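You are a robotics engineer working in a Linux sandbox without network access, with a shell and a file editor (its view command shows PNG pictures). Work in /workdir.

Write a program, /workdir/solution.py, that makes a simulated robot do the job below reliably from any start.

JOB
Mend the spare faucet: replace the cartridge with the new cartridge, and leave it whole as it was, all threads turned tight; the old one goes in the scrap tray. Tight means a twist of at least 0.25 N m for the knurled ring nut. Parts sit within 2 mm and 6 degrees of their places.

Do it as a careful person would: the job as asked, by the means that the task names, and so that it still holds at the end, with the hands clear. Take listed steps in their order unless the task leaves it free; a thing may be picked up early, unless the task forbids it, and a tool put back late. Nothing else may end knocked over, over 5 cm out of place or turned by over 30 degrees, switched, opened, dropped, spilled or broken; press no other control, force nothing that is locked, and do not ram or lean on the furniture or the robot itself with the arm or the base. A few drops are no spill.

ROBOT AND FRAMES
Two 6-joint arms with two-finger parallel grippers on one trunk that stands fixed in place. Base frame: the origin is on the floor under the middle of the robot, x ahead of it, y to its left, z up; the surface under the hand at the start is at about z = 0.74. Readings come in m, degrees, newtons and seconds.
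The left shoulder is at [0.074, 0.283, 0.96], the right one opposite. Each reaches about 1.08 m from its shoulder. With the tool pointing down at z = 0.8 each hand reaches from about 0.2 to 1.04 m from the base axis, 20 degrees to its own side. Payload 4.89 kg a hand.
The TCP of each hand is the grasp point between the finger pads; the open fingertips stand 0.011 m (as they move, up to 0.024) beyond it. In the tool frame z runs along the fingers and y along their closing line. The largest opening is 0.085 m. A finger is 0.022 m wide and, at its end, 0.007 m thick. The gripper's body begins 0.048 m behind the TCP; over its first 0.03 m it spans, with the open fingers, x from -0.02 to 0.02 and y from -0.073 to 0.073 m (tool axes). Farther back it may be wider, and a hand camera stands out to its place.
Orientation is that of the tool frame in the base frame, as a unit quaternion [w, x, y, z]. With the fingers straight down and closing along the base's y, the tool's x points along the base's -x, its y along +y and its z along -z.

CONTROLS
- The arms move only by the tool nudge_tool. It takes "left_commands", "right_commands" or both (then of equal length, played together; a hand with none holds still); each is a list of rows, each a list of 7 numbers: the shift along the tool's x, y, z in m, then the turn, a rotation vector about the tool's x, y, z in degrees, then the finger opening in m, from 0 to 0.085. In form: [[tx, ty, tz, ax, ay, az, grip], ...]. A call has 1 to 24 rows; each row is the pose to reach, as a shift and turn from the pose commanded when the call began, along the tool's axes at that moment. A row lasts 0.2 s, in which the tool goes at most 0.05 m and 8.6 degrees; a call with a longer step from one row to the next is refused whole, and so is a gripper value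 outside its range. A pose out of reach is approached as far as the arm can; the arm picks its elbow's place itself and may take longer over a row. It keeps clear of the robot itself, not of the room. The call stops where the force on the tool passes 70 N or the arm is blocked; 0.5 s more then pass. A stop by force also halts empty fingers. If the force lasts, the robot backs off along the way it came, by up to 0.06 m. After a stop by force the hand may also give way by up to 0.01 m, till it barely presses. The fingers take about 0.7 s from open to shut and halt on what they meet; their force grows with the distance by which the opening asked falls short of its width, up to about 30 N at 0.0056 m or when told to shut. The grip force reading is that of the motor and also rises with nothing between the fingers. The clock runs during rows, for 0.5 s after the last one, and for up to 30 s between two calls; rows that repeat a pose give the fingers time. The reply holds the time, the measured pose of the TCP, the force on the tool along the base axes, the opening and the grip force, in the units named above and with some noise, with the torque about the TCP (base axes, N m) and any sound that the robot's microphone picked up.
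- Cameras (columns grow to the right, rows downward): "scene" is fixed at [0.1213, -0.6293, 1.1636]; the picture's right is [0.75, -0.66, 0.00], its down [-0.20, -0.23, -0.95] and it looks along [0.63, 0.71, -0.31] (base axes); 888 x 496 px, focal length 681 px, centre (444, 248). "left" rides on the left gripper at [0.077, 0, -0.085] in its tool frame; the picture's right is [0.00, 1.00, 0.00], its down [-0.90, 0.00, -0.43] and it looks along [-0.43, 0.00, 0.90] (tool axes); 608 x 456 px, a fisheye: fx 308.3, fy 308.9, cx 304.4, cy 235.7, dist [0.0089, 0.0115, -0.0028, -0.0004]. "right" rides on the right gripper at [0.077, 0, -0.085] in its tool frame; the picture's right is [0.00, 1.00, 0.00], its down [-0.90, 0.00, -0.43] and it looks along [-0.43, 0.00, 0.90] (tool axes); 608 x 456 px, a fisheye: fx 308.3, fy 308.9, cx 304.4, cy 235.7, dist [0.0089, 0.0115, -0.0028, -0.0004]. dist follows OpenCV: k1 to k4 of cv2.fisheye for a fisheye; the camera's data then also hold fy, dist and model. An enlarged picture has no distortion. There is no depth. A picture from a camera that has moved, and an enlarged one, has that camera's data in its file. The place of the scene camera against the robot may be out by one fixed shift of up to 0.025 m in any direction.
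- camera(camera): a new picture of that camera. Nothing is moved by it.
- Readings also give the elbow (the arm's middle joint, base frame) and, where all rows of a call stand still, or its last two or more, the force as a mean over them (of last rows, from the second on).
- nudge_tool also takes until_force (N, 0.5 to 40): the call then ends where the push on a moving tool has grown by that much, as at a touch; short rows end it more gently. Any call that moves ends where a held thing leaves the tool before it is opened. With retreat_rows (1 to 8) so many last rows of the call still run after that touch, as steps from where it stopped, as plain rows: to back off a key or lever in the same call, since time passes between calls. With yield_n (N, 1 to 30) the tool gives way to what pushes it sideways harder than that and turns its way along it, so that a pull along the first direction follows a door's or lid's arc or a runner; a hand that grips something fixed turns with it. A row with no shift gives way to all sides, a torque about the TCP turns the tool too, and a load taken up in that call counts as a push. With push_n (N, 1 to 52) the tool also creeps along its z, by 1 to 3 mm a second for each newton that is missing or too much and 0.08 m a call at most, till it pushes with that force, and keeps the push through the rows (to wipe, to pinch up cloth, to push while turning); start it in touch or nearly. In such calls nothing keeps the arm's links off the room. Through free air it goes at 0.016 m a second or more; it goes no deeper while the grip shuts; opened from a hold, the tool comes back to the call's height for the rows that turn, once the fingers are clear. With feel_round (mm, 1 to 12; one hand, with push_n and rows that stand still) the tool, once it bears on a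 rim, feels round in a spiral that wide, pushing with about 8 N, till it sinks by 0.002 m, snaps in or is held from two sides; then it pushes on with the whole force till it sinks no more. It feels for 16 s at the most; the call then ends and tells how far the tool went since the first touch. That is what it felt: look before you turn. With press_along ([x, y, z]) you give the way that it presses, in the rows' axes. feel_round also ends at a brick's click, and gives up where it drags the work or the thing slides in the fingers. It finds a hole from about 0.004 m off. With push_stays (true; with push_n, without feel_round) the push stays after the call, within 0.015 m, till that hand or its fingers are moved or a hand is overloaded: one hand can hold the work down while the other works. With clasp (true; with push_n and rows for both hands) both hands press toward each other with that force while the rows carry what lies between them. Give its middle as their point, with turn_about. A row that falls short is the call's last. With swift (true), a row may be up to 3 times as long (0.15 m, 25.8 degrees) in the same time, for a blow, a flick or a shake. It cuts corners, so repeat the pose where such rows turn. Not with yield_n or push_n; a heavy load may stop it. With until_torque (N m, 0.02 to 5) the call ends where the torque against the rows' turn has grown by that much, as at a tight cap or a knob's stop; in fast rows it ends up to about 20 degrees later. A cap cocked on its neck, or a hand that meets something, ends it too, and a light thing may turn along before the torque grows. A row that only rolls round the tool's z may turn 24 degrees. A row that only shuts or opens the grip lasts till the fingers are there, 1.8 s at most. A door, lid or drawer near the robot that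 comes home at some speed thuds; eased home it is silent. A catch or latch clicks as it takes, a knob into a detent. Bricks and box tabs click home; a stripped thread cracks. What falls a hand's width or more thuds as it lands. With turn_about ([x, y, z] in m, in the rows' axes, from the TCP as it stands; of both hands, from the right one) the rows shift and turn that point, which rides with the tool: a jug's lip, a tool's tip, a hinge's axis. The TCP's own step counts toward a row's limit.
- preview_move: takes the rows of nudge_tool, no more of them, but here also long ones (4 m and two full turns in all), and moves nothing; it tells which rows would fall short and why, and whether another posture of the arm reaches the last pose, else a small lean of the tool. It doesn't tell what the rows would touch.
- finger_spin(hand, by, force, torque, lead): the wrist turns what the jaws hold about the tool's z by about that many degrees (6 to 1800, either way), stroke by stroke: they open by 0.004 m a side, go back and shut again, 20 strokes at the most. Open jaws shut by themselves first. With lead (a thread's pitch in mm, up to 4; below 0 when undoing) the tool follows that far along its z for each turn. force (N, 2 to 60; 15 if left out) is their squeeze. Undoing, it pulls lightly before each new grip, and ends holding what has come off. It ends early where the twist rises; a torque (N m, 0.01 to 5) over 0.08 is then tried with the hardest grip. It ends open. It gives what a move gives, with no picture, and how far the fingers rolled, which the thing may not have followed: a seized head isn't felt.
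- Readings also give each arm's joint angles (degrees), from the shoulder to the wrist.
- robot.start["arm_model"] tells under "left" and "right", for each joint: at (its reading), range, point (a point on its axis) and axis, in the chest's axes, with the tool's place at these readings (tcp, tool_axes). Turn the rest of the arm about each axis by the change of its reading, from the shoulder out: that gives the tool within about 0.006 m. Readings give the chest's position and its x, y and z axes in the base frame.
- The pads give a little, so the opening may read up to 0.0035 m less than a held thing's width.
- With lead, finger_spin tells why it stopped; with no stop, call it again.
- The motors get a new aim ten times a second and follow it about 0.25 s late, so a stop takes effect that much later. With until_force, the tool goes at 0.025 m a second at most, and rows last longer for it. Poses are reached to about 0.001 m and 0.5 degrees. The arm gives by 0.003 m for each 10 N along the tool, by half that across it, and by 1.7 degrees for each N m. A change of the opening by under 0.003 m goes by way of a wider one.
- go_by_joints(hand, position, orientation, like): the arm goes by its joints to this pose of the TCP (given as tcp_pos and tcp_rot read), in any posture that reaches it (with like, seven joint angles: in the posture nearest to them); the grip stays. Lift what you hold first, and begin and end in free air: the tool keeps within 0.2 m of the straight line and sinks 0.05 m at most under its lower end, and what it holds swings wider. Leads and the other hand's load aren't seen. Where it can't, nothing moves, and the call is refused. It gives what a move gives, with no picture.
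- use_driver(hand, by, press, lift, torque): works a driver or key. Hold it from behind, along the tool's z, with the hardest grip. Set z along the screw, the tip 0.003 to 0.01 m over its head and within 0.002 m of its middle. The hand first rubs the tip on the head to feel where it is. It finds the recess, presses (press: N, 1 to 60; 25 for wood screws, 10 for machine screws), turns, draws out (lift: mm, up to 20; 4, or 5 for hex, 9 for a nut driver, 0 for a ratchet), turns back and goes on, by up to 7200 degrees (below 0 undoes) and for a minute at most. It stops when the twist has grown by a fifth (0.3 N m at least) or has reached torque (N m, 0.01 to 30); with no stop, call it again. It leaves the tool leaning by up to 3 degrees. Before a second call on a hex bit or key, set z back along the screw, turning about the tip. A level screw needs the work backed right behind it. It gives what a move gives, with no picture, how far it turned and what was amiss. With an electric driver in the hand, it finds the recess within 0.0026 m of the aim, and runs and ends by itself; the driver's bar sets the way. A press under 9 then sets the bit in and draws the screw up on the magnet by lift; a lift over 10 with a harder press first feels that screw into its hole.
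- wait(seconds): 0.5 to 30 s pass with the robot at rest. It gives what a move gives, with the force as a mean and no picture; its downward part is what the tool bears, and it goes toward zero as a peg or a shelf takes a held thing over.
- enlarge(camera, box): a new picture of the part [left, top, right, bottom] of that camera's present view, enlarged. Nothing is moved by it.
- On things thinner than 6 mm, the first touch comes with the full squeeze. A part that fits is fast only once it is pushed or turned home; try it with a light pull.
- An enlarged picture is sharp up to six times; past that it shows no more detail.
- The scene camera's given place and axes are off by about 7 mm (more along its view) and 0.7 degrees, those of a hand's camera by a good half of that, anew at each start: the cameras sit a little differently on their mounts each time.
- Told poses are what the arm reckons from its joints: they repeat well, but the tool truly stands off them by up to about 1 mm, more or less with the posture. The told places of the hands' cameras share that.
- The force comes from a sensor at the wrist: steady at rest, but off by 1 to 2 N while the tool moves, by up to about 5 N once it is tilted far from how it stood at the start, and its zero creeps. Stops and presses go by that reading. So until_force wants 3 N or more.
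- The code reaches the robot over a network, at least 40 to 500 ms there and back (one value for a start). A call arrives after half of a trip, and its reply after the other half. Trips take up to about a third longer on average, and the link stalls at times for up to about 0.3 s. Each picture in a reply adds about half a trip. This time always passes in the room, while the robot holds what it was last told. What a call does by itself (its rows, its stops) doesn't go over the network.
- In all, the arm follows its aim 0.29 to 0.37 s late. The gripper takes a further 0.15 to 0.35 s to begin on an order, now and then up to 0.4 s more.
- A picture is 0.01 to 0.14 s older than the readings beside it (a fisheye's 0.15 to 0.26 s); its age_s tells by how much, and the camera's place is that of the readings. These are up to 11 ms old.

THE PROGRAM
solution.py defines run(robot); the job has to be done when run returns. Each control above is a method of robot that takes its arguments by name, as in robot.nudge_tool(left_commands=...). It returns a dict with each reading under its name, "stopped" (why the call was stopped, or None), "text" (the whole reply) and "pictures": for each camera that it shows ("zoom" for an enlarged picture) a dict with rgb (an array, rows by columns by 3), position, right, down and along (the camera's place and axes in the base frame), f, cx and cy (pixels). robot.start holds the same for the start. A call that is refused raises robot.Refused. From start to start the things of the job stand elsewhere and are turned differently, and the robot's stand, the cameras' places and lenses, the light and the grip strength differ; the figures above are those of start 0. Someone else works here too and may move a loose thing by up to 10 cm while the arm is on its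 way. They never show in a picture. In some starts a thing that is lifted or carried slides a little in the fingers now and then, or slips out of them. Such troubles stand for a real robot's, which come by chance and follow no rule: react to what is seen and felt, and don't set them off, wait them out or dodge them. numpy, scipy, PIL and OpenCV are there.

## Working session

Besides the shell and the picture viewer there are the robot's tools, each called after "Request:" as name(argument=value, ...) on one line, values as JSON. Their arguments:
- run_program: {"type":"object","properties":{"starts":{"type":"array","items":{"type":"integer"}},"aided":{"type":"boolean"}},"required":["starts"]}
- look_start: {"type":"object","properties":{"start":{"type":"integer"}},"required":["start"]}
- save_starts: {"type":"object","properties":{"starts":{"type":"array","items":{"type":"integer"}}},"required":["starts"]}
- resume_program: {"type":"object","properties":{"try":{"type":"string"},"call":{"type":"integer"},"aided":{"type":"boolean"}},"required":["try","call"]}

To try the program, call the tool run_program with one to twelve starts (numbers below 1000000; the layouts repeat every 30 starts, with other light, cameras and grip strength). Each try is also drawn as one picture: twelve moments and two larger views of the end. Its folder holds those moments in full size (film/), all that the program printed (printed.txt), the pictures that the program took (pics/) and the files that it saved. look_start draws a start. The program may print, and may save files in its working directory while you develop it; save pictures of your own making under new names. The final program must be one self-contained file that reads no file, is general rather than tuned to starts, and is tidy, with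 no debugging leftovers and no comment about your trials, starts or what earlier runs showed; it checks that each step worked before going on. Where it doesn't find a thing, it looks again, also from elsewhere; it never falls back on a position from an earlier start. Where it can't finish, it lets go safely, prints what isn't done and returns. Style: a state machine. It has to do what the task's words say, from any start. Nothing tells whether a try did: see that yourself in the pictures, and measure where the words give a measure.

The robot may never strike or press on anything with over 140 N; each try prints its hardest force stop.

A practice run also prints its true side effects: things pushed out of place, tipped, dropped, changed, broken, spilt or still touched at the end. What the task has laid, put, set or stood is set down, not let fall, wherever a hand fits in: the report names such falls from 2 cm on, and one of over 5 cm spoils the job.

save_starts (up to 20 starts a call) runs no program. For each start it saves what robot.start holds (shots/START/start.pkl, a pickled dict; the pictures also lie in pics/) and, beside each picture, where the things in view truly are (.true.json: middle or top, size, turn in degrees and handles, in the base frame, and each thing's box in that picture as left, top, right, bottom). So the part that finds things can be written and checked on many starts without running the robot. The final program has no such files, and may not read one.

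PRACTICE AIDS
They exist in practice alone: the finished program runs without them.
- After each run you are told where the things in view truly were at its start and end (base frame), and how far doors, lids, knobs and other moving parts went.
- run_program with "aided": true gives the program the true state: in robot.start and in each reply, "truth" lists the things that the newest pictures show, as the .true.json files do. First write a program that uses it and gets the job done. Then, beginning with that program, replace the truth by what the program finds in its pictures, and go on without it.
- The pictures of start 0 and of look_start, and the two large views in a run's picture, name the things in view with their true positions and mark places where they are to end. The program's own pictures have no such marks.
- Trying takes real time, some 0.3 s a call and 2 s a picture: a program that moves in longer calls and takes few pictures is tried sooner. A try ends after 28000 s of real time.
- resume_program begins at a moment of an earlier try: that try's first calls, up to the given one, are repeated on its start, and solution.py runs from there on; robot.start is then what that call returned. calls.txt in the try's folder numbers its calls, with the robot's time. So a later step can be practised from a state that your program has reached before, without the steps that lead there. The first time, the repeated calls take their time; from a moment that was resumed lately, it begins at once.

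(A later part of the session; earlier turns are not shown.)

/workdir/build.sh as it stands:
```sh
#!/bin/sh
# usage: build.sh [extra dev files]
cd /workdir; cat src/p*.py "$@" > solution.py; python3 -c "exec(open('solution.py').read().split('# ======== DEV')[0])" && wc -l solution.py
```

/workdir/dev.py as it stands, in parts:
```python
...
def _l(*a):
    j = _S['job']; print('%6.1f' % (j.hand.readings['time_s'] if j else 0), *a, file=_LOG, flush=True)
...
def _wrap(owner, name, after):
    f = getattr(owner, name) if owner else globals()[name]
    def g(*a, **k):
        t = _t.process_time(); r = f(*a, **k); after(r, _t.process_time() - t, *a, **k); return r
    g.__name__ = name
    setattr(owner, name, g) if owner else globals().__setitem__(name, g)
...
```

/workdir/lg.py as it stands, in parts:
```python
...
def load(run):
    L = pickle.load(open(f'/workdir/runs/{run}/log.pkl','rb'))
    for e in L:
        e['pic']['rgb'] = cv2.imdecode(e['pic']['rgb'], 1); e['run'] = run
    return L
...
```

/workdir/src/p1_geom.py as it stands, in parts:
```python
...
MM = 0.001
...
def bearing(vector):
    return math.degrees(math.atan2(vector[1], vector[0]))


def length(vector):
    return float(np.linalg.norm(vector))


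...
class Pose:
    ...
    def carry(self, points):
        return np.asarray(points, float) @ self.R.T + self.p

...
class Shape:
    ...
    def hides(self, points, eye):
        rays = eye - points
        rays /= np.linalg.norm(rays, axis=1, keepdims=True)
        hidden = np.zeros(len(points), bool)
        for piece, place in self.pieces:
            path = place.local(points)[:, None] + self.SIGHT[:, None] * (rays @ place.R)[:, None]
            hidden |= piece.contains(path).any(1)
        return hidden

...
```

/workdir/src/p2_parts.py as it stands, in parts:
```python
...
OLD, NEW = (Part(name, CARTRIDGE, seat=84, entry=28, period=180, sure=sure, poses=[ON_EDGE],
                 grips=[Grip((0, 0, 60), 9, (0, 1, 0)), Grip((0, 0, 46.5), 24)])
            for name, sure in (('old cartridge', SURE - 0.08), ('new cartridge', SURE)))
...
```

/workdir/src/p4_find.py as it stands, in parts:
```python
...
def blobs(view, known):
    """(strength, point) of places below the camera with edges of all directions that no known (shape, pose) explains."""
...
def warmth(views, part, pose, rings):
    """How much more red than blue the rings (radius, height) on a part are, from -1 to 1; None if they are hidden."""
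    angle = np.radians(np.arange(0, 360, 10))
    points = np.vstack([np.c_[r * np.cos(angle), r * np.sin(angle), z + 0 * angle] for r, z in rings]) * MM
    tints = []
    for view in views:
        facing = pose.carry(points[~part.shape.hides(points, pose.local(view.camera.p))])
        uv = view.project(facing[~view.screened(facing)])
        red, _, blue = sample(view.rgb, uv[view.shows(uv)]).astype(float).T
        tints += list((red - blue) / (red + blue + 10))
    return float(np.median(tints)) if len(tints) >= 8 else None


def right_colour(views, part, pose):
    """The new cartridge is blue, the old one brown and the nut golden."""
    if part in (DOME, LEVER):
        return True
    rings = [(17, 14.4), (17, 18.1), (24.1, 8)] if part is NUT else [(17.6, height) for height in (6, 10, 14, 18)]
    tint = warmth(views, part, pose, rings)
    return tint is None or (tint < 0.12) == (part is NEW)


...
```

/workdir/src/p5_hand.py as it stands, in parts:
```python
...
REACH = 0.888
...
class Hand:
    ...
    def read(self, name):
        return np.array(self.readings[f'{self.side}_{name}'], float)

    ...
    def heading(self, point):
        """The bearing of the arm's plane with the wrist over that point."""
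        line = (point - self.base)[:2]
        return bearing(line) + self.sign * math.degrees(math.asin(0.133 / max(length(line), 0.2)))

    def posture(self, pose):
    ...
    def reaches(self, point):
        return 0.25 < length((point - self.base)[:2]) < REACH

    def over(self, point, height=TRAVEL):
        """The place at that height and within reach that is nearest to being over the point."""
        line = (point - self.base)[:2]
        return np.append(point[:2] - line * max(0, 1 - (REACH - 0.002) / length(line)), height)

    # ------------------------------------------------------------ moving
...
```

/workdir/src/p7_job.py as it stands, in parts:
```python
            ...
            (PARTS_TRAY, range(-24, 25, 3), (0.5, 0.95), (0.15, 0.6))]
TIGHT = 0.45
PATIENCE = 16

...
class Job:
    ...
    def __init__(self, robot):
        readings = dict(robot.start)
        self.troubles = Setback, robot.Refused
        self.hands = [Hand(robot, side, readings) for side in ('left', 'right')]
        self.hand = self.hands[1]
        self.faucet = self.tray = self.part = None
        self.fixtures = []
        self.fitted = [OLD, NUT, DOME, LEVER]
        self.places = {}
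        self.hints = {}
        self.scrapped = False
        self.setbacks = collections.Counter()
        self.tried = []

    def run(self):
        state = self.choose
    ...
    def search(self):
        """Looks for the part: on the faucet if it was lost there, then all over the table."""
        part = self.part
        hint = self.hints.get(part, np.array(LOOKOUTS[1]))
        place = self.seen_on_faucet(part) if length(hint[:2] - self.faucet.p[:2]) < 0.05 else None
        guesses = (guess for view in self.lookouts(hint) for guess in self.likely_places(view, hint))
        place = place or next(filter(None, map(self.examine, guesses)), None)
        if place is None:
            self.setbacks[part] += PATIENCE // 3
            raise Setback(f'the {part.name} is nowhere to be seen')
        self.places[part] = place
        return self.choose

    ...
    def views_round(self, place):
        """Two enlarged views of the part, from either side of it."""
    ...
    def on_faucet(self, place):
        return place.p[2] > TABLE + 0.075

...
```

```bash
cd /workdir && sed -n 360,700p src/p7_job.py; cat dev.py x_slip.py cfg.py sh.sh
```

```text
                view = self.hand.look()
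                self.tray = fit_tray(view) or self.tray
                yield view

    def search_faucet(self):
        shape = faucet_shape(self.fitted)
        rests = turned(Pose(UP * TABLE), range(0, 360, 10))
        shifts = grid(np.arange(0.4, 0.98, 0.008), np.arange(-0.35, 0.42, 0.008))
        for view in self.lookouts(self.faucet.p if self.faucet else LOOKOUTS[0]):
            for guess in scan(view, shape, rests, shifts, 0.008, 6):
                score, pose = seek([view], shape, turned(guess, (-5, 0, 5)), 0.012, [6, 6, 6, 0, 0, 4], 1)
                if score > 0.5:
                    score, pose = fit_faucet(self.hand.look(pose.carry(shape.hull)), shape, pose, 0.01, doubt=6)
                    if score > 0.55:
                        self.faucet = Pose([pose.p[0], pose.p[1], TABLE], pose.R)
                        return
        raise Unfinished('the faucet is nowhere to be seen')

    def search_tray(self):
        for _ in self.lookouts(LOOKOUTS[2]):
            if self.tray:
                return self.tray
        self.setbacks[OLD] += PATIENCE // 3
        raise Setback('the scrap tray is nowhere to be seen')

    def calibrate(self):
        """Finds how the camera truly sits on the hand, from three views round the faucet."""
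        hand, shape = self.hand, faucet_shape(self.fitted)
        above = hand.over(self.faucet.p, TRAVEL + 0.015)
        hand.travel(tool_pose(above, hand.heading(above)))
        views, seen = [], []
        for angle in (0, 85, -170):
            hand.roll(angle)
            views.append(hand.look(self.faucet.carry(shape.hull)))
            score, pose = fit_faucet(views[-1], shape, self.faucet, 0.025, doubt=8)
            if score < 0.5:
                self.search_faucet()
                raise Setback('the faucet is not where it was')
            seen.append(pose)
        slopes = np.vstack([np.c_[-view.told.R, np.eye(3)[:, :2]] for view in views])
        *shift, x, y = np.linalg.lstsq(slopes, np.concatenate([pose.p - UP * TABLE for pose in seen]), rcond=None)[0]

        def mount(change):
            return Pose(shift + change[:3], turn(change[3:6]))

        def faucet(change):
            return Pose([x + change[6], y + change[7], TABLE], about_z(change[8]) @ seen[0].R)

        change = adjust(lambda c: [(view, view.told * mount(c), shape, faucet(c)) for view in views],
                        [3 * MM] * 3 + [0.4] * 3 + [3 * MM, 3 * MM, 1], np.array([3, 2.5, 2, 1.5, 1, 0.7, 0.6]) * MM)
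        if min(match([view], shape, faucet(change)) for view in views) < SURE:
            raise Setback('the views of the faucet do not agree')
        hand.mount, self.faucet = mount(change), faucet(change)
        hand.roll(hand.wrist(hand.pose) - wrap(self.faucet.yaw - hand.heading(above)))

    def faucet_points(self, cover=None):
        """Points that span the faucet's stem and plate, with the part that may cover it."""
        hull = faucet_shape(self.fitted).hull
        points = self.faucet.carry(hull[hull[:, 0] > -0.086])
        if cover:
            points = np.vstack([points, (self.faucet * cover.seat).carry(cover.shape.hull[::3] * [0.3, 1, 1.5])])
        return points

    def load_points(self):
        hand = self.hand
        hull = hand.grasp.carry(hand.load.shape.hull)
        return hand.pose.carry(np.vstack([hull[np.abs(hull[:, 0]) < 0.045] + [dx, 0, 0] for dx in (-0.008, 0.008)]))

    def see_faucet(self, view, cover=None):
        """Measures the faucet's place anew in that view; tells whether it is still there."""
        hand, screens = self.hand, view.screens
        if hand.load or cover:
            view.screens = screens + [(hand.load.shape, hand.pose * hand.grasp) if hand.load
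                                      else (cover.shape, self.faucet * cover.seat)]
        score, pose = fit_faucet(view, faucet_shape(self.fitted), self.faucet, 0.02)
        view.screens = screens
        if score > SURE:
            self.faucet = Pose([pose.p[0], pose.p[1], TABLE], pose.R)
        return score > SURE

    def over_faucet(self, cover=None):
        """Brings the hand over the faucet, wherever that is now, and gives the picture from there."""
        hand = self.hand
        for _ in range(4):
            above = tool_pose(hand.over(self.faucet.p), self.faucet.yaw + (50 * self.variation() if cover else 0))
            hand.travel(above)
            points = self.faucet_points(cover)
            view = hand.look(np.vstack([points, self.load_points()]) if hand.load else points)
            if not self.see_faucet(view, cover):
                self.search_faucet()
                self.use(hand)
            elif length((self.faucet.p - above.p)[:2]) < 0.006:
                return view
        raise Setback('the hand does not get over the faucet')

    def seen_on_faucet(self, part):
        """The pose of a part that sits, or lies loose, on top of those that are fitted."""
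        self.employ(self.faucet.p, prefer=self.hand.side).opening = part.grip.opening
        views = [self.over_faucet(cover=part)]
        views[0].screens.append((faucet_shape(self.fitted), self.faucet))
        seat = self.faucet * part.seat
        spread = [0.3, 0.3, 2, 1, 1, 2]
        found = seek(views, part.shape, [seat.shifted(UP * rise * MM) for rise in (0, 2, 4, 6)], 0, spread, 3)
        if part.period:
            found = polish(views, part.shape, found, spread, lambda pose: turned(pose, (-2.5, 2.5)))
        if found[0] < 0.75:
            guesses = [seat.shifted(UP * rise, lean) * Pose(R=about_z(yaw))
                       for rise in np.linspace(5 * MM, part.entry + 3 * MM, 4) for yaw in part.yaws(30)
                       for lean in ((0, 0, 0), (12, 0, 0), (-12, 0, 0), (0, 12, 0), (0, -12, 0))]
            found = best([found, fit_part(views, part, guesses, 0.008, tilt=6, tries=6)])
        return found[1] if found[0] > SURE else None

    def see_load(self, view):
        """Measures how the part sits in the fingers, as it may have slid."""
        hand, part, views = self.hand, self.hand.load, [view]
        tool, spread = hand.pose, [2, 2, 0.7, 1, 2, 3]
        axes = tool.R[:, [0, 2, 1]] * [1, 1, -1]
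        pad, known = Pose(UP * 0.012), tool * hand.grasp
        kept = settle(views, part.shape, known, spread, axes=axes)
        guesses = [tool * pad * Pose(R=turn([0, lean, 0])) * pad.inverse() * hand.grasp for lean in range(-24, 25, 6)]
        found = polish(views, part.shape, seek(views, part.shape, guesses, 0.012, spread, 4, axes), spread,
                       restarts(view, part, tool.R[:, 1]), axes)
        score, pose = found if found[0] > kept[0] + 0.03 else kept
        slid = known.inverse() * pose
        if score > 0.55 and (length(slid.p) > 2.5 * MM or length(turn_vector(slid.R)) > 3):
            hand.grasp = tool.inverse() * pose

    def see_scrap(self):
        """Looks whether the old cartridge stands in the scrap tray."""
        self.scrapped, place = False, self.places[OLD]
        hand = self.employ(place.p, prefer='right')
        hand.travel(tool_pose(hand.over(place.p)))
        self.locate(place, [self.look_at(place)])
        self.tray = fit_tray(hand.look()) or self.tray
        self.scrapped = self.in_tray()
        if not self.scrapped:
            raise Setback('the old cartridge is not in the tray')

    def look_at(self, place):
        """An enlarged view of the part that is thought to be at that place."""
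        if self.part in self.fitted:
            return self.hand.look(self.faucet_points())
        hull = place.carry(self.part.shape.hull)
        return self.hand.look(np.vstack([box_round(point, 0.018) for point in hull[::5]]), self.things()[:1])

    def views_round(self, place):
        """Two enlarged views of the part, from either side of it."""
        hand, middle, yaw, views = self.hand, place.carry(self.part.middle), 60 * self.variation(), []
        hand.opening = 0.085
        for side in (hand.sign, -hand.sign):
            post = middle + about_z(yaw) @ [0, 0.07 * side, 0]
            hand.travel(tool_pose(hand.over(post, max(TRAVEL, middle[2] + 0.11)), yaw))
            views.append(hand.look(box_round(middle, self.part.radius + 0.015), self.things()[:1]))
        return views

    def locate(self, place, views):
        """Measures anew the part that is thought to be at that place."""
        part = self.part
        if part in self.fitted:
            if not self.see_faucet(views[0]):
                self.withdraw()
                self.search_faucet()
                raise Setback('the faucet is not where it was')
            return self.faucet * part.seat
        score, pose = fit_part(views, part, [place], 0.02, tilt=3 * (place.tilt > 3))
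        if score < part.sure or not (self.on_faucet(pose) or right_colour(views, part, pose)):
            self.hints[part] = self.places.pop(part).p
            raise Setback(f'the {part.name} is not where it was')
        self.places[part] = rested(part, pose)
        return self.places[part]

    def likely_places(self, view, hint):
        """Poses in which the part may lie in a lookout's view, the best first; each blob is enlarged for that."""
        part, things = self.part, self.things()
        others = [place.carry(other.middle) for other, place in self.places.items()]
        view.screens += things
        ranked = [(strength - 0.2 * length(point[:2] - hint[:2])
                   - 0.3 * any(length(point - other) < 0.035 for other in others), point)
                  for strength, point in blobs(view, things) if strength > 0.12 and point[0] > 0.24]
        found = []
        for _, point in sorted(ranked, key=lambda pair: -pair[0])[:5]:
            zoom = self.hand.look(box_round(point, part.radius + 0.025), things[:1])
            score, pose = best(fit_rests([zoom], part, part.rests, point, 0.035))
            if score > 0.38 and right_colour([zoom], part, pose):
                found.append((score, pose))
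                if score > 0.68:
                    break
        return [pose for _, pose in distinct(found, 0.03, 2)]

    def examine(self, guess):
        """The pose of the part if two close views find it near the guess, else None."""
        part = self.part
        nearest = min(self.hands, key=lambda hand: length((guess.p - hand.base)[:2]))
        self.employ(nearest.over(guess.p), prefer=self.hand.side)
        views = self.views_round(guess)
        score, pose = identify(views, part, guess.carry(part.middle), 0.02)
        taken = any(length(pose.carry(part.middle) - place.carry(other.middle)) < 0.025
                    for other, place in self.places.items())
        sure = score > (0.72 if taken else part.sure) and right_colour(views, part, pose)
        return pose if sure else None

    def on_faucet(self, place):
        return place.p[2] > TABLE + 0.075

    def in_tray(self):
        if self.tray is None or OLD not in self.places:
            return False
        return bool((np.abs(self.tray.local(self.places[OLD].carry(OLD.middle))[:2]) < [0.055, 0.045]).all())

    # ------------------------------------------------------------ handling

    def obstacles(self):
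        """Points on all that is known to stand on the table, but for the part that is being moved."""
        parts = [(part.shape, place) for part, place in self.places.items() if part is not self.part]
        return np.vstack([pose.carry(shape.hull) for shape, pose in self.things() + parts])

    def plan_grasp(self, place):
        """The tool's pose for taking the part from above, or None if it lies badly for that."""
        if self.part in self.fitted:
            return fitting_pose(self.part, place)
        if self.on_faucet(place):
            return plan_from_above(self.hand, self.part, place, np.empty((0, 3)), self.faucet.yaw)
        return plan_from_above(self.hand, self.part, place, self.obstacles(), 40 * self.variation())

    def plan_turning(self, hands):
        """A slanted grasp on the part, with the hand at work if it can, and unlike those already tried there."""
        def whim(hand, tool):
            repeats = sum(other is hand and length(pose.p - tool.p) < 0.02 and np.trace(pose.R.T @ tool.R) > 2.85
                          for other, pose in self.tried)
            return 15 * (hand is not self.hand) + 50 * repeats

        plan = plan_slanted(hands, self.part, self.places[self.part], self.obstacles(), whim)
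        if plan is None:
            self.hints[self.part] = self.places.pop(self.part).p
            raise Setback(f'there is no room to take the {self.part.name}')
        return plan

    def approach(self, goal):
        """Brings the open fingers round the part, feeling for anything in their way."""
        hand, raised = self.hand, goal.shifted(UP * 4 * MM)
        near = raised * Pose(-UP * min(APPROACH, hand.pose.p[2] - raised.p[2]))
        if hand.go(near, step=0.03, touch=6) or hand.go(raised, goal, step=3 * MM, touch=5):
            if length(hand.pose.p - goal.p) > 5 * MM:
                raise Setback(f'the fingers met something on the way to the {self.part.name}')
            hand.sink(-MM)

    def shut_on(self, grip, goal, place):
        """Shuts the fingers on the part, for whose place the tool's goal was planned."""
        hand = self.hand
        hand.fingers(0.0)
        if abs(hand.width - grip.width) > 3.5 * MM:
            raise Setback(f'the fingers did not shut on the {self.part.name}')
        reached = Pose([goal.p[0], goal.p[1], hand.pose.p[2]], goal.R)
        hand.take(self.part, grip, reached.inverse() * place)

    def set_down(self, place):
        """Lowers the held part till the surface at that place bears it, and lets go."""
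        hand, part = self.hand, self.part
        goal = place * hand.grasp.inverse()
        hand.travel(goal.shifted(UP * 0.11))
        hand.go(goal.shifted(UP * 0.04), step=0.014)
        touched = (hand.go(goal.shifted(UP * 0.012), step=0.005, touch=5)
                   or hand.go(goal.shifted(-UP * 0.012), step=1.5 * MM, touch=4))
        if not touched or hand.pose.p[2] > goal.p[2] + (0.02 if hand.awkward else 0.009):
            raise Setback(f'the {part.name} did not come to stand')
        self.hints[part] = place.p
        if not hand.awkward:
            self.places[part] = Pose([*(hand.pose * hand.grasp).p[:2], place.p[2]], place.R)
        hand.release()

    def lay_down(self):
        """Lowers the held part onto whatever is under it, and lets go."""
        self.hand.go(self.hand.pose.shifted(UP * (TABLE - self.hand.pose.p[2])), step=3 * MM, touch=4)
        self.hand.release()

    def slide_in(self, goal):
        """Lowers the held part toward its seat; backs off a little and tells so if it stays on a rim."""
        hand = self.hand
        hand.go(Pose([goal.p[0], goal.p[1], hand.pose.p[2]], goal.R))
        for _ in range(5):
            hand.go(Pose([*hand.pose.p[:2], goal.p[2] - 3 * MM], goal.R), step=1.5 * MM, touch=4)
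            height = hand.pose.p[2]
            if height < goal.p[2] + 3 * MM:
                return True
            hand.sink(4 * MM)
            if hand.pose.p[2] > height - 1.5 * MM:
                break
        hand.sink(-7 * MM)
        return False

    def turn_tight(self):
        """Grips the snug nut hard and turns it by small steps till the twist is well over the least asked."""
        hand = self.hand
        if not self.see_faucet(hand.look(self.faucet_points(NUT)), NUT):
            raise Setback('the faucet is not where it was')
        hand.go(Pose(fitting_pose(NUT, self.faucet * NUT.seat).p, hand.pose.R))
        idle = hand.twist
        hand.fingers(0.0)
        hand.sink(5 * MM)
        most = 0.0
        for _ in range(10):
            hand.roll(3)
            twists = [hand.twist]
            for _ in range(2):
                hand.wait()
                twists.append(hand.twist)
            most = max(most, np.median(twists) - idle)
            if most > TIGHT:
                break
        hand.fingers(0.06)
        hand.sink(-5 * MM)
        return most > 0.33


def run(robot):
    Job(robot).run()


# ======== DEV ONLY
import time as _t, traceback as _tb
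_LOG = open('dev.txt', 'w'); _S = dict(n=0, job=None, truth={}, views=[])
np.set_printoptions(precision=4, suppress=True, linewidth=200)
def _l(*a):
    j = _S['job']; print('%6.1f' % (j.hand.readings['time_s'] if j else 0), *a, file=_LOG, flush=True)
def _ps(p): return '(%.1f %.1f %.1f y%.1f t%.1f)' % (*(p.p * 1000), p.yaw, p.tilt) if isinstance(p, Pose) else str(p)
_TN = {'old cartridge': 'cartridge', 'new cartridge': 'new cartridge', 'ring nut': 'knurled ring nut', 'dome': 'faucet dome', 'lever': 'faucet lever'}
def _tr(part):
    t = _S['truth'].get(_TN[part.name] if part else 'spare faucet')
    return '' if not t else 'T[%s y%s t%s z%s]' % (t['centre'], t['yaw'] + 90, t['tilt'], t['foot_top_z'][0])
def _ov(view, shape, pose, tag):
    im = view.rgb.copy(); P, _ = view.edges(shape, pose, 1.5 * MM)
    for u in view.project(pose.carry(P)): cv2.circle(im, tuple(int(c) for c in np.round(u * 16)), 10, (0, 255, 0), -1, cv2.LINE_AA, 4)
    _S['views'].append((getattr(view, 'no', -1), tag, cv2.imencode('.jpg', im)[1]))
def _wrap(owner, name, after):
    f = getattr(owner, name) if owner else globals()[name]
    def g(*a, **k):
        t = _t.process_time(); r = f(*a, **k); after(r, _t.process_time() - t, *a, **k); return r
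    g.__name__ = name
    setattr(owner, name, g) if owner else globals().__setitem__(name, g)
_note = Hand.note
def _n(self, reply):
    for t in reply.get('truth', []):
        if 'centre' in t: _S['truth'][t['name']] = t
    h = [l for l in reply['text'].splitlines() if 'heard' in l]
    if h: _l('   ', h)
    return _note(self, reply)
Hand.note = _n
def _hs(h): return '%s p%s yaw %.1f lean %.0f w %.1f F%s Tz %.2f' % (h.side[0], (h.pose.p * 1000).round(1), tool_yaw(h.pose), length(tool_lean(h.pose)), h.width * 1000, h.read('contact_force'), h.twist)
_wrap(Hand, 'play', lambda r, dt, h, rows, **o: _l('    play', len(rows), o or '', 'STOP' if r else '', _hs(h)))
_PICS = []
def _lk(v, dt, h, pts=None, screens=()):
    v.no = len(_PICS); pic = dict(v.data); pic['rgb'] = cv2.imencode('.png', pic['rgb'])[1]; j = _S['job']
    _PICS.append(dict(tag=_S.get('state'), side=h.side, pose=(h.pose.p, h.pose.R), width=h.width, truth=dict(_S['truth']), pic=pic, mount=h.mount and (h.mount.p, h.mount.R),
                      part=j.part and j.part.name, held=h.load and (h.grasp.p, h.grasp.R), fitted=[p.name for p in j.fitted], faucet=j.faucet and (j.faucet.p, j.faucet.R)))
    _l('  look', v.no, h.side, 'wide' if pts is None else 'zoom')
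_wrap(Hand, 'look', _lk)
_wrap(None, 'fit_faucet', lambda r, dt, v, sh, *a, **k: (_l('  faucet %.2f' % r[0], _ps(r[1]), _tr(None), '%.1fs' % dt), _ov(v, sh, r[1], 'faucet %.2f' % r[0])))
def _mid(p, pose): return 'mid%s' % (pose.carry((p.shape.hull.max(0) + p.shape.hull.min(0)) / 2) * 1000).round(1)
_wrap(None, 'fit_part', lambda r, dt, v, p, *a, **k: (_l('  part', p.name, '%.2f' % r[0], _ps(r[1]), _mid(p, r[1]), _tr(p), '%.1fs' % dt), _ov(v[0], p.shape, r[1], p.name + ' %.2f' % r[0])))
_wrap(None, 'identify', lambda r, dt, v, p, *a, **k: _l('  IDENT', p.name, '%.2f' % r[0], _ps(r[1]), _mid(p, r[1]), _tr(p), '%.1fs' % dt))
_wrap(None, 'fit_rests', lambda r, dt, v, p, *a, **k: len(v) == 1 and (_l('  glance', p.name, '%.2f' % best(r)[0], _ps(best(r)[1]), _tr(p), '%.1fs' % dt), _ov(v[0], p.shape, best(r)[1], 'glance %.2f' % best(r)[0])))
_wrap(None, 'plan_slanted', lambda r, dt, hs, p, place, *a: _l('  PLAN', *([None] if not r else (r[0].side, r[1].point * 1000, r[1].width, 'p', r[2].p.round(3), 'yaw %.0f' % tool_yaw(r[2]), 'lean', tool_lean(r[2]).round(), 'j7 %.0f' % r[0].wrist(r[2]), 'pad', (r[2].local(place.carry(r[1].point)) * 1000).round(),
      'stance %.0f' % p.stances[stance_costs(p, r[1], r[2].inverse() * place).argmin()].tilt)), '%.1fs' % dt))
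_wrap(None, 'plan_place', lambda r, dt, hs, h, *a: _l('  spot', _ps(r), r and tool_lean(r * h.grasp.inverse()).round(), r and 'j7 %.0f' % h.wrist(r * h.grasp.inverse()), '%.1fs' % dt))
_wrap(None, 'fit_fixture', lambda r, dt, *a: _l('  fixture', _ps(r), '%.1fs' % dt))
_wrap(None, 'fit_tray', lambda r, dt, v: _l('  tray', _ps(r), _S['truth'].get('scrap tray', {}).get('centre')))
_wrap(None, 'warmth', lambda r, dt, *a: _l('  warmth', r and round(r, 2)))
_wrap(Job, 'see_load', lambda r, dt, j, v: (_l('  load', _ps(j.hand.grasp), 'world', _ps(j.hand.pose * j.hand.grasp), 'match %.2f' % match([v], j.part.shape, j.hand.pose * j.hand.grasp), _tr(j.part), '%.1fs' % dt), _ov(v, j.part.shape, j.hand.pose * j.hand.grasp, 'load')))
_wrap(Job, 'seen_on_faucet', lambda r, dt, j, p: _l('  on faucet', p.name, r and _ps((j.faucet * p.seat).inverse() * r), _tr(p)))
_wrap(Job, 'calibrate', lambda r, dt, j: _l('  mount', (j.hand.mount.p * 1000).round(1), turn_vector(j.hand.mount.R).round(2), _ps(j.faucet)))
_wrap(Job, 'recover', lambda r, dt, j, tr: _l('TROUBLE', repr(tr), _tr(j.part)))
def _state(name):
    f = getattr(Job, name)
    def g(self):
        _S['state'] = name; _l('STATE', name, self.part and self.part.name); return f(self)
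    g.__name__ = name; setattr(Job, name, g)
for _x in 'withdraw look_round choose search grasp turn_up hand_over unscrew lift park scrap fit tighten check inspect finish'.split():
    if hasattr(Job, _x): _state(_x)
def run(robot):
    import pickle
    job = _S['job'] = Job(robot)
    try:
        if 'prepare' in globals(): prepare(job, robot)
        job.run()
    except Exception:
        _l(_tb.format_exc()); print(_tb.format_exc()[-900:])
    finally:
        print('t', job.hand.readings['time_s'], 'cpu %.0f' % _t.process_time())
        pickle.dump(_PICS, open('log.pkl', 'wb')); pickle.dump(_S['views'], open('ov.pkl', 'wb'))


def prepare(job, robot):
    import types
    seed = int(abs(robot.start['left_tcp_pos'][0] * 1e4 + robot.start['pictures']['scene']['rgb'][::50, ::50].sum())) + SALT
    rng = np.random.default_rng(seed)
    todo = {p for p in (LEVER, DOME, NUT, OLD, NEW) if rng.random() < CHANCE.get(p.name, 0)}
    print('drops', sorted(p.name for p in todo))

    def hook(name):
        plain = getattr(job, name)
        def state():
            hand, part = job.hand, job.part
            if part not in todo or hand.awkward:
                return plain()
            todo.remove(part)
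            if rng.random() < FORCED:
                y = rng.uniform(-0.05, 0.2) * hand.sign
                if part is LEVER and rng.random() < 0.4:
                    hand.travel(tool_pose([0.44, y, 0.9], 0, [-75 * hand.sign, 0, 0]))
                    hand.go(hand.pose.shifted(-UP * 0.075), touch=6, step=0.005)
                elif rng.random() < 0.5 or part in (OLD, NEW):
                    hand.travel(tool_pose([0.44, y, 0.9], -90 * hand.sign, [-72 * hand.sign, 0, 0]))
                    hand.go(hand.pose.shifted(-UP * 0.115), touch=6, step=0.005)
                else:
                    hand.travel(tool_pose([0.5, y, 1.0], 0))
                    hand.go(tool_pose([0.53, y, 1.02], 0, [0, 40, 0]))
                    hand.go(tool_pose([0.53, y, 1.02], 0, [0, 112, 0]))
            else:
                goal = np.array([max(0.43, job.faucet.p[0] - 0.21), 0.5 * job.faucet.p[1] + rng.uniform(-0.1, 0.1), TRAVEL])
                if part in (OLD, NEW):
                    goal = np.append(job.faucet.p[:2] + [0, -0.2 if part is OLD else 0.0], TRAVEL)
                hand.travel(tool_pose(hand.pose.p + (goal - hand.pose.p) * rng.uniform(0.0, 1.0), tool_yaw(hand.pose)))
            hand.load = None
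            hand.fingers(0.085)
            if length(tool_lean(hand.pose)) > 10:
                hand.go(hand.pose.shifted(UP * max(0, 1.02 - hand.pose.p[2])))
                hand.go(tool_pose(hand.pose.p, tool_yaw(hand.pose)))
            raise Dropped('injected drop of the ' + part.name)
        state.__name__ = name
        setattr(job, name, state)
    for name in ('park', 'scrap', 'fit'):
        hook(name)
SALT = 0; FORCED = 0.6
CHANCE = {'lever': .7, 'dome': .6, 'ring nut': .6, 'old cartridge': .5, 'new cartridge': .5}
#!/bin/sh
# sh.sh RUN [from] [to]  : compact log
awk -v a=${2:-0} -v b=${3:-1e9} '$1+0>=a && $1+0<=b' /workdir/runs/$1/dev.txt | grep -v "play\|look \|warmth\|STATE choose\|STATE withdraw" | cut -c1-${W:-190}
```

```bash
cd /workdir && python3 - <<'EOF'
import re
def sub(path, old, new, count=1):
    s = open(path).read()
    assert s.count(old) >= 1, (path, old)
    open(path, 'w').write(s.replace(old, new, count))

sub('src/p1_geom.py', '''        rays = eye - points
        rays /= np.linalg.norm(rays, axis=1, keepdims=True)
        hidden''', '''        spans = np.linalg.norm(eye - points, axis=1, keepdims=True)
        rays = (eye - points) / spans
        points = eye - rays * np.minimum(spans, np.linalg.norm(eye - self.hull, axis=1).max() + 2 * MM)
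        hidden''')

sub('src/p4_find.py', '''    """How much more red than blue the rings (radius, height) on a part are, from -1 to 1; None if they are hidden."""''',
 '''    """How much more red than blue, from -1 to 1, the visible points are of rings (radius, height) on a part."""''')
sub('src/p4_find.py', '''    return float(np.median(tints)) if len(tints) >= 8 else None
''', '''    return tints
''')
sub('src/p4_find.py', '''    tint = warmth(views, part, pose, rings)
    return tint is None or (tint < 0.12) == (part is NEW)
''', '''    tints = warmth(views, part, pose, rings)
    return len(tints) < 8 or (np.median(tints) < 0.05 if part is NEW else np.percentile(tints, 75) > 0.05)
''')
sub('src/p7_job.py', '''        if score < part.sure or not (self.on_faucet(pose) or right_colour(views, part, pose)):''', '''        if score < part.sure:''')
sub('src/p5_hand.py', '''        return 0.25 < length((point - self.base)[:2]) < REACH
''', '''        line = (point - self.base)[:2]
        return 0.25 < length(line) < REACH and self.sign * bearing(line) > -55
''')
sub('dev.py', '''_wrap(None, 'warmth', lambda r, dt, *a: _l('  warmth', r and round(r, 2)))''', '''_wrap(None, 'warmth', lambda r, dt, *a: _l('  warmth', len(r), len(r) and np.percentile(r, [25, 50, 75]).round(2)))''')
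EOF
cat dv.py v2.py; ls runs | tail -8; ls shots | head -50
```

```text
import glob,sys,pickle,time
for f in sorted(glob.glob('/workdir/src/p[1-6]_*.py')): exec(compile(open(f).read(),f,'exec'))
import lg
np.set_printoptions(precision=4, suppress=True, linewidth=200)
TN = {'old cartridge': 'cartridge', 'new cartridge': 'new cartridge', 'ring nut': 'knurled ring nut', 'dome': 'faucet dome', 'lever': 'faucet lever'}
PARTS={p.name:p for p in (OLD,NEW,NUT,DOME,LEVER)}
def mkview(e,mount=None):
    if mount is None and e['mount']: mount=Pose(*e['mount'])
    return View(e['pic'],mount,[(Shape(*[Block(*s,'none') for s in finger_blocks(e['width'])]),Pose(*e['pose']))])
def overlay(v,items,sp=1.0*MM,img=None):
    im=(v.rgb.copy() if img is None else img)
    for sh,po in items:
        P,_=v.edges(sh,po,sp)
        for u in v.project(po.carry(P)):
            cv2.circle(im,tuple(np.round(u*16).astype(int)),12,(0,255,0),-1,cv2.LINE_AA,4)
    return im
def tfaucet(T):
    t=T['spare faucet']; y=t['yaw']+90
    return Pose([*(np.array(t['centre'][:2])+0.0425*about_z(y)[:2,0]),TABLE],about_z(y))
def cases(runs):
    """(run, part, truth, wide views, close views)"""
    for run in runs:
        L=lg.load(run)
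        for name in TN:
            w=[e for e in L if e['part']==name and e['tag']=='drop']; c=[e for e in L if e['part']==name and e['tag']=='close']
            if len(c)==3: yield run,PARTS[name],c[-1]['truth'][TN[name]],w,c
R23=['023_start%d'%i for i in range(60,72)]
exec(open('/workdir/dv.py').read())
ims=[]
for run in R23+['022_start%d'%i for i in (35,36,37,40,42,43)]:
    L=lg.load(run); v=mkview(L[0])
    LF=fit_fixture(v,LEAFLET,range(-15,16,3),(.7,1.02),(-.25,.25)); PT=fit_fixture(v,PARTS_TRAY,range(-24,25,3),(.5,.95),(.15,.6))
    W=[e for e in L if e['tag'] in('drop','search') and e['pic'].get('model')=='fisheye']
    out=[]; tray=fit_tray(v)
    for e in W:
        v=mkview(e); F=Pose(*e['faucet']); tray=fit_tray(v) or tray
        known=[(faucet_shape([PARTS[n] for n in e['fitted']]),F),(LEAFLET,LF),(PARTS_TRAY,PT)]+[(SCRAP_TRAY,tray)]*bool(tray)
        v.screens+=known[:2]
        t=e['truth'].get(TN[e['part']])
        if not t or t['centre'][2]<.7: continue
        c=np.array([t['centre']]); uv=v.project(c)
        if not v.shows(uv,25)[0] or v.screened(c)[0] or np.abs(c[0,:2]-v.camera.p[:2]).max()>.28: continue
        t0=time.process_time(); B=sorted(blobs(v,known),key=lambda b:-b[0]); dt=time.process_time()-t0
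        S=np.array([b[0] for b in B]); P=np.array([b[1] for b in B]); d=np.linalg.norm((P-c)[:,:2],axis=1); lim=.045 if e['part']=='lever' else .025
        r=np.flatnonzero(d<lim)
        out.append('%s/%d:%s'%(e['part'][:3],t['tilt'],'#%d/%d %.2f d%d'%(r[0],len(B),S[r[0]],d[r[0]]*1000) if len(r) else 'MISS'))
        if not len(r) or r[0]>4:
            im=v.rgb.copy()
            for k,u in enumerate(v.project(P[:12])): cv2.putText(im,str(k),tuple(u.astype(int)),0,.5,(0,255,0),1)
            cv2.circle(im,tuple(uv[0].astype(int)),22,(255,0,255),1); ims.append((run[-2:],im))
    print(run[-2:],' | '.join(out),'%.1fs'%dt)
if ims: lg.sheet(ims[:6],3,608)
print(len(ims))
023_start70
023_start71
024_start32
024_start33
025_start34
025_start39
025_start44
025_start45
0
1
10
11
12
13
14
15
16
17
18
19
2
3
4
5
6
7
8
9
```

```bash
cd /workdir && cat > sub.py <<'EOF'
def sub(path, old, new, count=1):
    path = '/workdir/' + path
    s = open(path).read()
    assert s.count(old) >= 1, (path, old)
    open(path, 'w').write(s.replace(old, new, count))
EOF
python3 - <<'EOF'
from sub import sub
sub('src/p5_hand.py', '''        return np.append(point[:2] - line * max(0, 1 - (REACH - 0.002) / length(line)), height)
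''', '''        return np.append(self.base[:2] + line * np.clip(length(line), 0.28, REACH - 0.002) / length(line), height)
''')
sub('src/p7_job.py', '''        self.tried = []
''', '''        self.tried = []
        self.examined = []
''')
sub('src/p7_job.py', '''        place = place or next(filter(None, map(self.examine, guesses)), None)
''', '''        place = place or next(filter(None, map(self.examine, guesses)), None)
        self.examined = []
''')
sub('src/p7_job.py', '''if strength > 0.12 and point[0] > 0.24]''', '''
                  if strength > 0.12 and point[0] > NEAR_EDGE
                  and all(length((point - other)[:2]) > 0.02 for other in self.examined)]''')
sub('src/p7_job.py', '''blobs(view, things) \n''', '''blobs(view, things)\n''')
sub('src/p7_job.py', '''        views = self.views_round(guess)
''', '''        self.examined.append(guess.carry(part.middle))
        views = self.views_round(guess)
''')
sub('src/p7_job.py', '''TIGHT = 0.45
''', '''NEAR_EDGE = 0.275
TIGHT = 0.45
''')
EOF
python3 - <<'EOF'
import json,glob,pickle
for s in range(0,20):
    f=glob.glob(f'/workdir/shots/{s}/pics/*scene*.true.json')
    T=json.load(open(f[0]))
    if s==0: print(json.dumps(T)[:3000])
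EOF
python3 v2.py
```

```text
{"time_s": 0.0, "things": [{"name": "spare faucet", "centre": [0.723, 0.088, 0.796], "size": [0.17, 0.175, 0.112], "yaw": -62.0, "tilt": 0, "foot_top_z": [0.74, 0.852], "box": [358, 266, 492, 355]}, {"name": "new cartridge", "centre": [0.67, 0.293, 0.779], "size": [0.04, 0.035, 0.07], "yaw": -26.0, "tilt": 0, "foot_top_z": [0.744, 0.814], "box": [305, 263, 330, 307]}, {"name": "faucet dome", "centre": [0.761, 0.108, 0.857], "size": [0.052, 0.052, 0.033], "yaw": -62.0, "tilt": 0, "foot_top_z": [0.84, 0.873], "box": [414, 244, 450, 271]}, {"name": "faucet lever", "centre": [0.731, 0.093, 0.889], "size": [0.044, 0.11, 0.022], "yaw": -62.0, "tilt": 0, "foot_top_z": [0.878, 0.9], "box": [404, 224, 447, 250]}, {"name": "scrap tray", "top": [0.728, -0.297, 0.744], "size": [0.124, 0.104], "yaw": -87.0}, {"name": "parts tray", "centre": [0.684, 0.366, 0.746], "size": [0.26, 0.33, 0.013], "yaw": -95.0, "tilt": 0, "foot_top_z": [0.74, 0.753], "box": [185, 251, 414, 338]}, {"name": "scrap tray", "centre": [0.728, -0.297, 0.75], "size": [0.13, 0.11, 0.02], "yaw": -87.0, "tilt": 0, "foot_top_z": [0.74, 0.76], "box": [575, 397, 725, 492]}]}
60 lev/0:#5/26 0.18 d32 | dom/180:#1/19 0.40 d21 | rin/0:#0/26 0.41 d10 | old/90:#1/16 0.41 d17 | new/0:#3/27 0.30 d5 | new/90:#4/30 0.28 d1 0.5s
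61 lev/0:#2/24 0.22 d33 | dom/180:#0/25 0.39 d19 | rin/180:#0/26 0.43 d11 | old/90:#0/20 0.40 d13 | new/0:#1/22 0.28 d0 | new/0:#2/30 0.27 d4 0.5s
62 lev/170:#0/27 0.40 d25 | dom/90:#0/28 0.42 d7 | rin/180:#0/20 0.45 d4 | old/90:#0/27 0.42 d18 | new/0:#0/33 0.27 d4 | new/0:#2/33 0.25 d9 0.6s
63 lev/154:#1/23 0.33 d28 | dom/180:#0/46 0.44 d12 | rin/180:#1/18 0.37 d4 | old/90:#1/43 0.41 d15 | new/0:#0/19 0.44 d19 | new/90:MISS 0.5s
64 rin/0:#2/26 0.19 d15 | old/90:#0/31 0.38 d8 | new/0:#0/26 0.28 d5 | new/90:#1/25 0.33 d1 0.5s
65 lev/0:#4/18 0.19 d7 | dom/180:#0/20 0.39 d16 | rin/90:#1/22 0.41 d8 | old/90:#0/22 0.38 d5 | new/0:#1/27 0.30 d17 | new/90:#2/24 0.34 d0 0.6s
66 lev/180:#0/31 0.31 d40 | dom/180:#0/26 0.44 d6 | rin/180:#0/33 0.41 d11 | old/90:#1/26 0.37 d17 | new/0:#1/31 0.33 d20 | new/90:#1/32 0.33 d3 0.6s
67 lev/0:#2/34 0.24 d22 | dom/90:#0/22 0.43 d10 | rin/180:#2/27 0.41 d7 | old/90:#1/22 0.33 d8 | new/0:#2/29 0.28 d5 | new/70:#3/32 0.33 d6 0.5s
68 lev/180:#0/26 0.29 d28 | dom/180:#0/25 0.40 d15 | rin/0:#0/18 0.40 d1 | old/90:#2/26 0.34 d6 | new/0:#2/19 0.23 d5 | new/90:#4/31 0.27 d3 0.6s
69 lev/89:#0/20 0.42 d29 | dom/0:#1/21 0.41 d9 | rin/17:MISS | old/0:#4/18 0.24 d13 | new/0:#3/25 0.28 d4 0.5s
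70 lev/180:#1/23 0.35 d17 | dom/0:#0/33 0.48 d9 | rin/52:#0/21 0.50 d16 | old/90:#2/30 0.37 d19 | new/0:#0/24 0.29 d6 | new/0:#0/21 0.29 d5 0.6s
71 lev/0:#0/26 0.31 d22 | old/83:#0/29 0.38 d11 | new/0:#0/36 0.31 d5 | new/90:#1/30 0.32 d2 0.5s
35 new/0:#1/36 0.31 d4 | new/0:MISS | new/0:MISS | new/0:MISS | new/0:MISS | new/0:MISS | dom/0:#0/43 0.46 d7 0.7s
36 new/0:#0/31 0.35 d17 | rin/180:#1/21 0.26 d9 | rin/180:#2/28 0.30 d11 | rin/180:#1/19 0.26 d11 | rin/180:#2/25 0.31 d10 | rin/180:#1/19 0.26 d15 | rin/180:#3/29 0.30 d13 | rin/180:#1/18 0.25 d16 0.6s
37 new/0:#1/21 0.31 d6 0.5s
40 new/0:#2/31 0.29 d11 | new/90:#4/32 0.27 d0 | new/90:#0/33 0.38 d11 | new/90:#6/30 0.26 d7 | new/90:#1/29 0.29 d6 | new/90:#4/29 0.27 d0 | new/90:#0/32 0.37 d11 | new/90:#5/28 0.27 d8 | new/90:#1/27 0.28 d5 0.6s
42 new/0:#1/26 0.24 d14 0.5s
43 new/0:#1/25 0.32 d6 0.5s
10
```

View /workdir/pics/m.png

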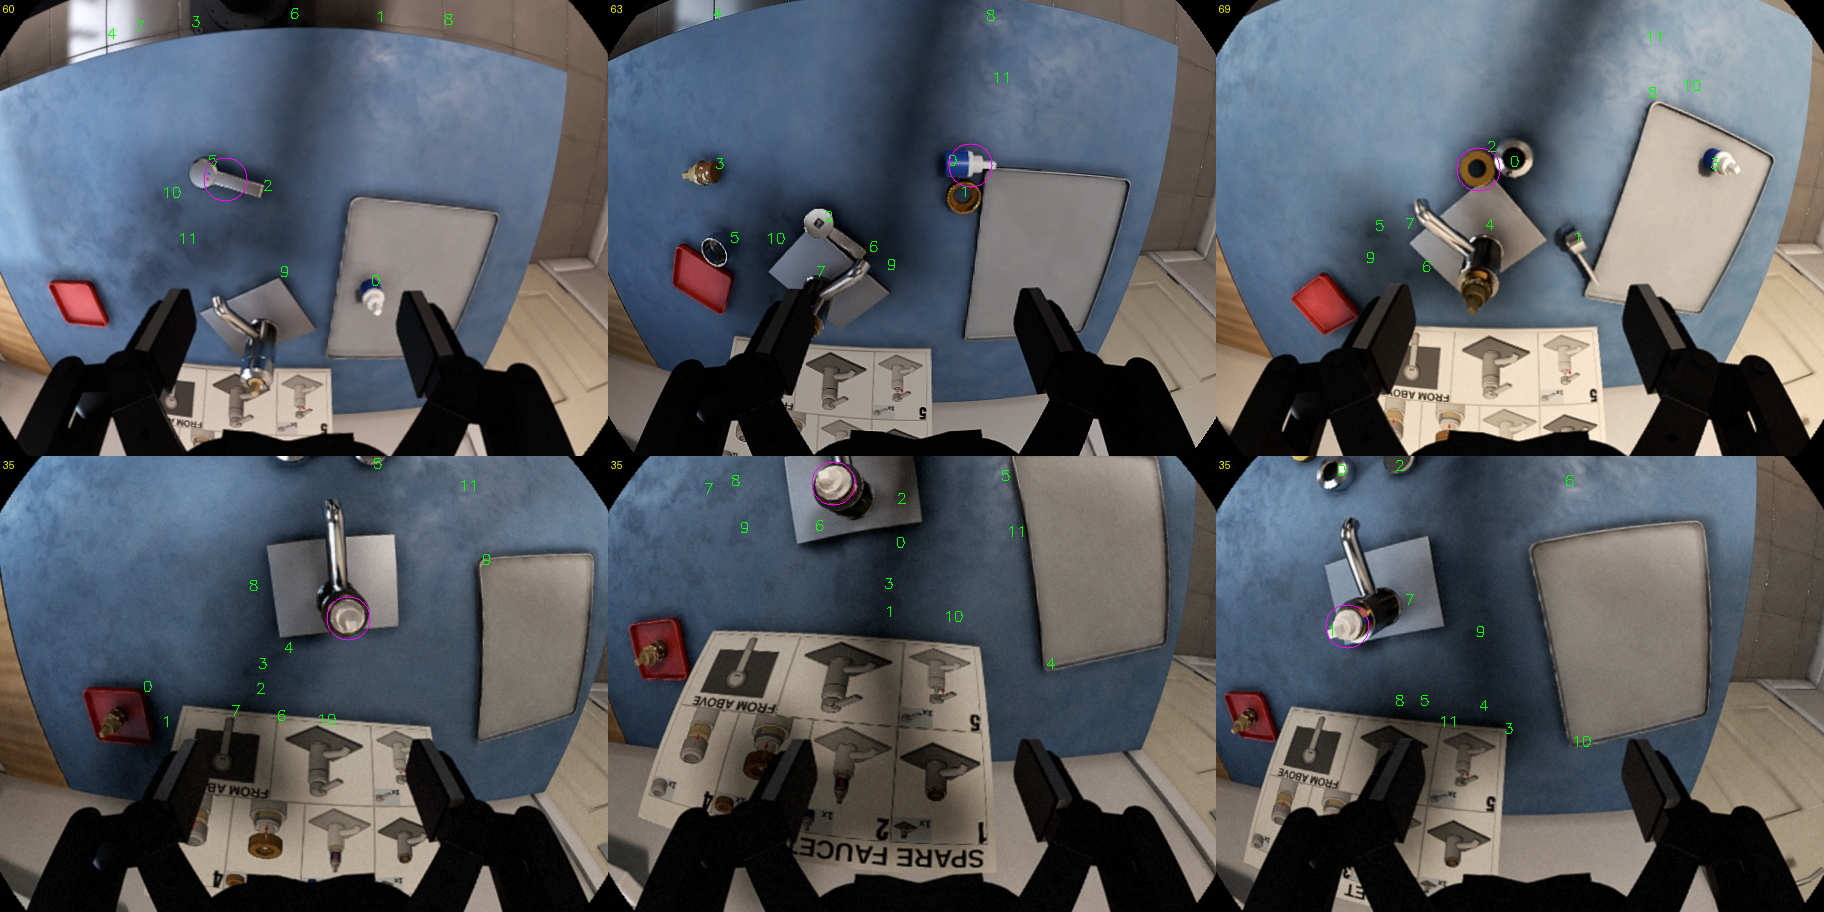

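```bash
cd /workdir && ./build.sh dev.py
```

```text
1798 solution.py
```

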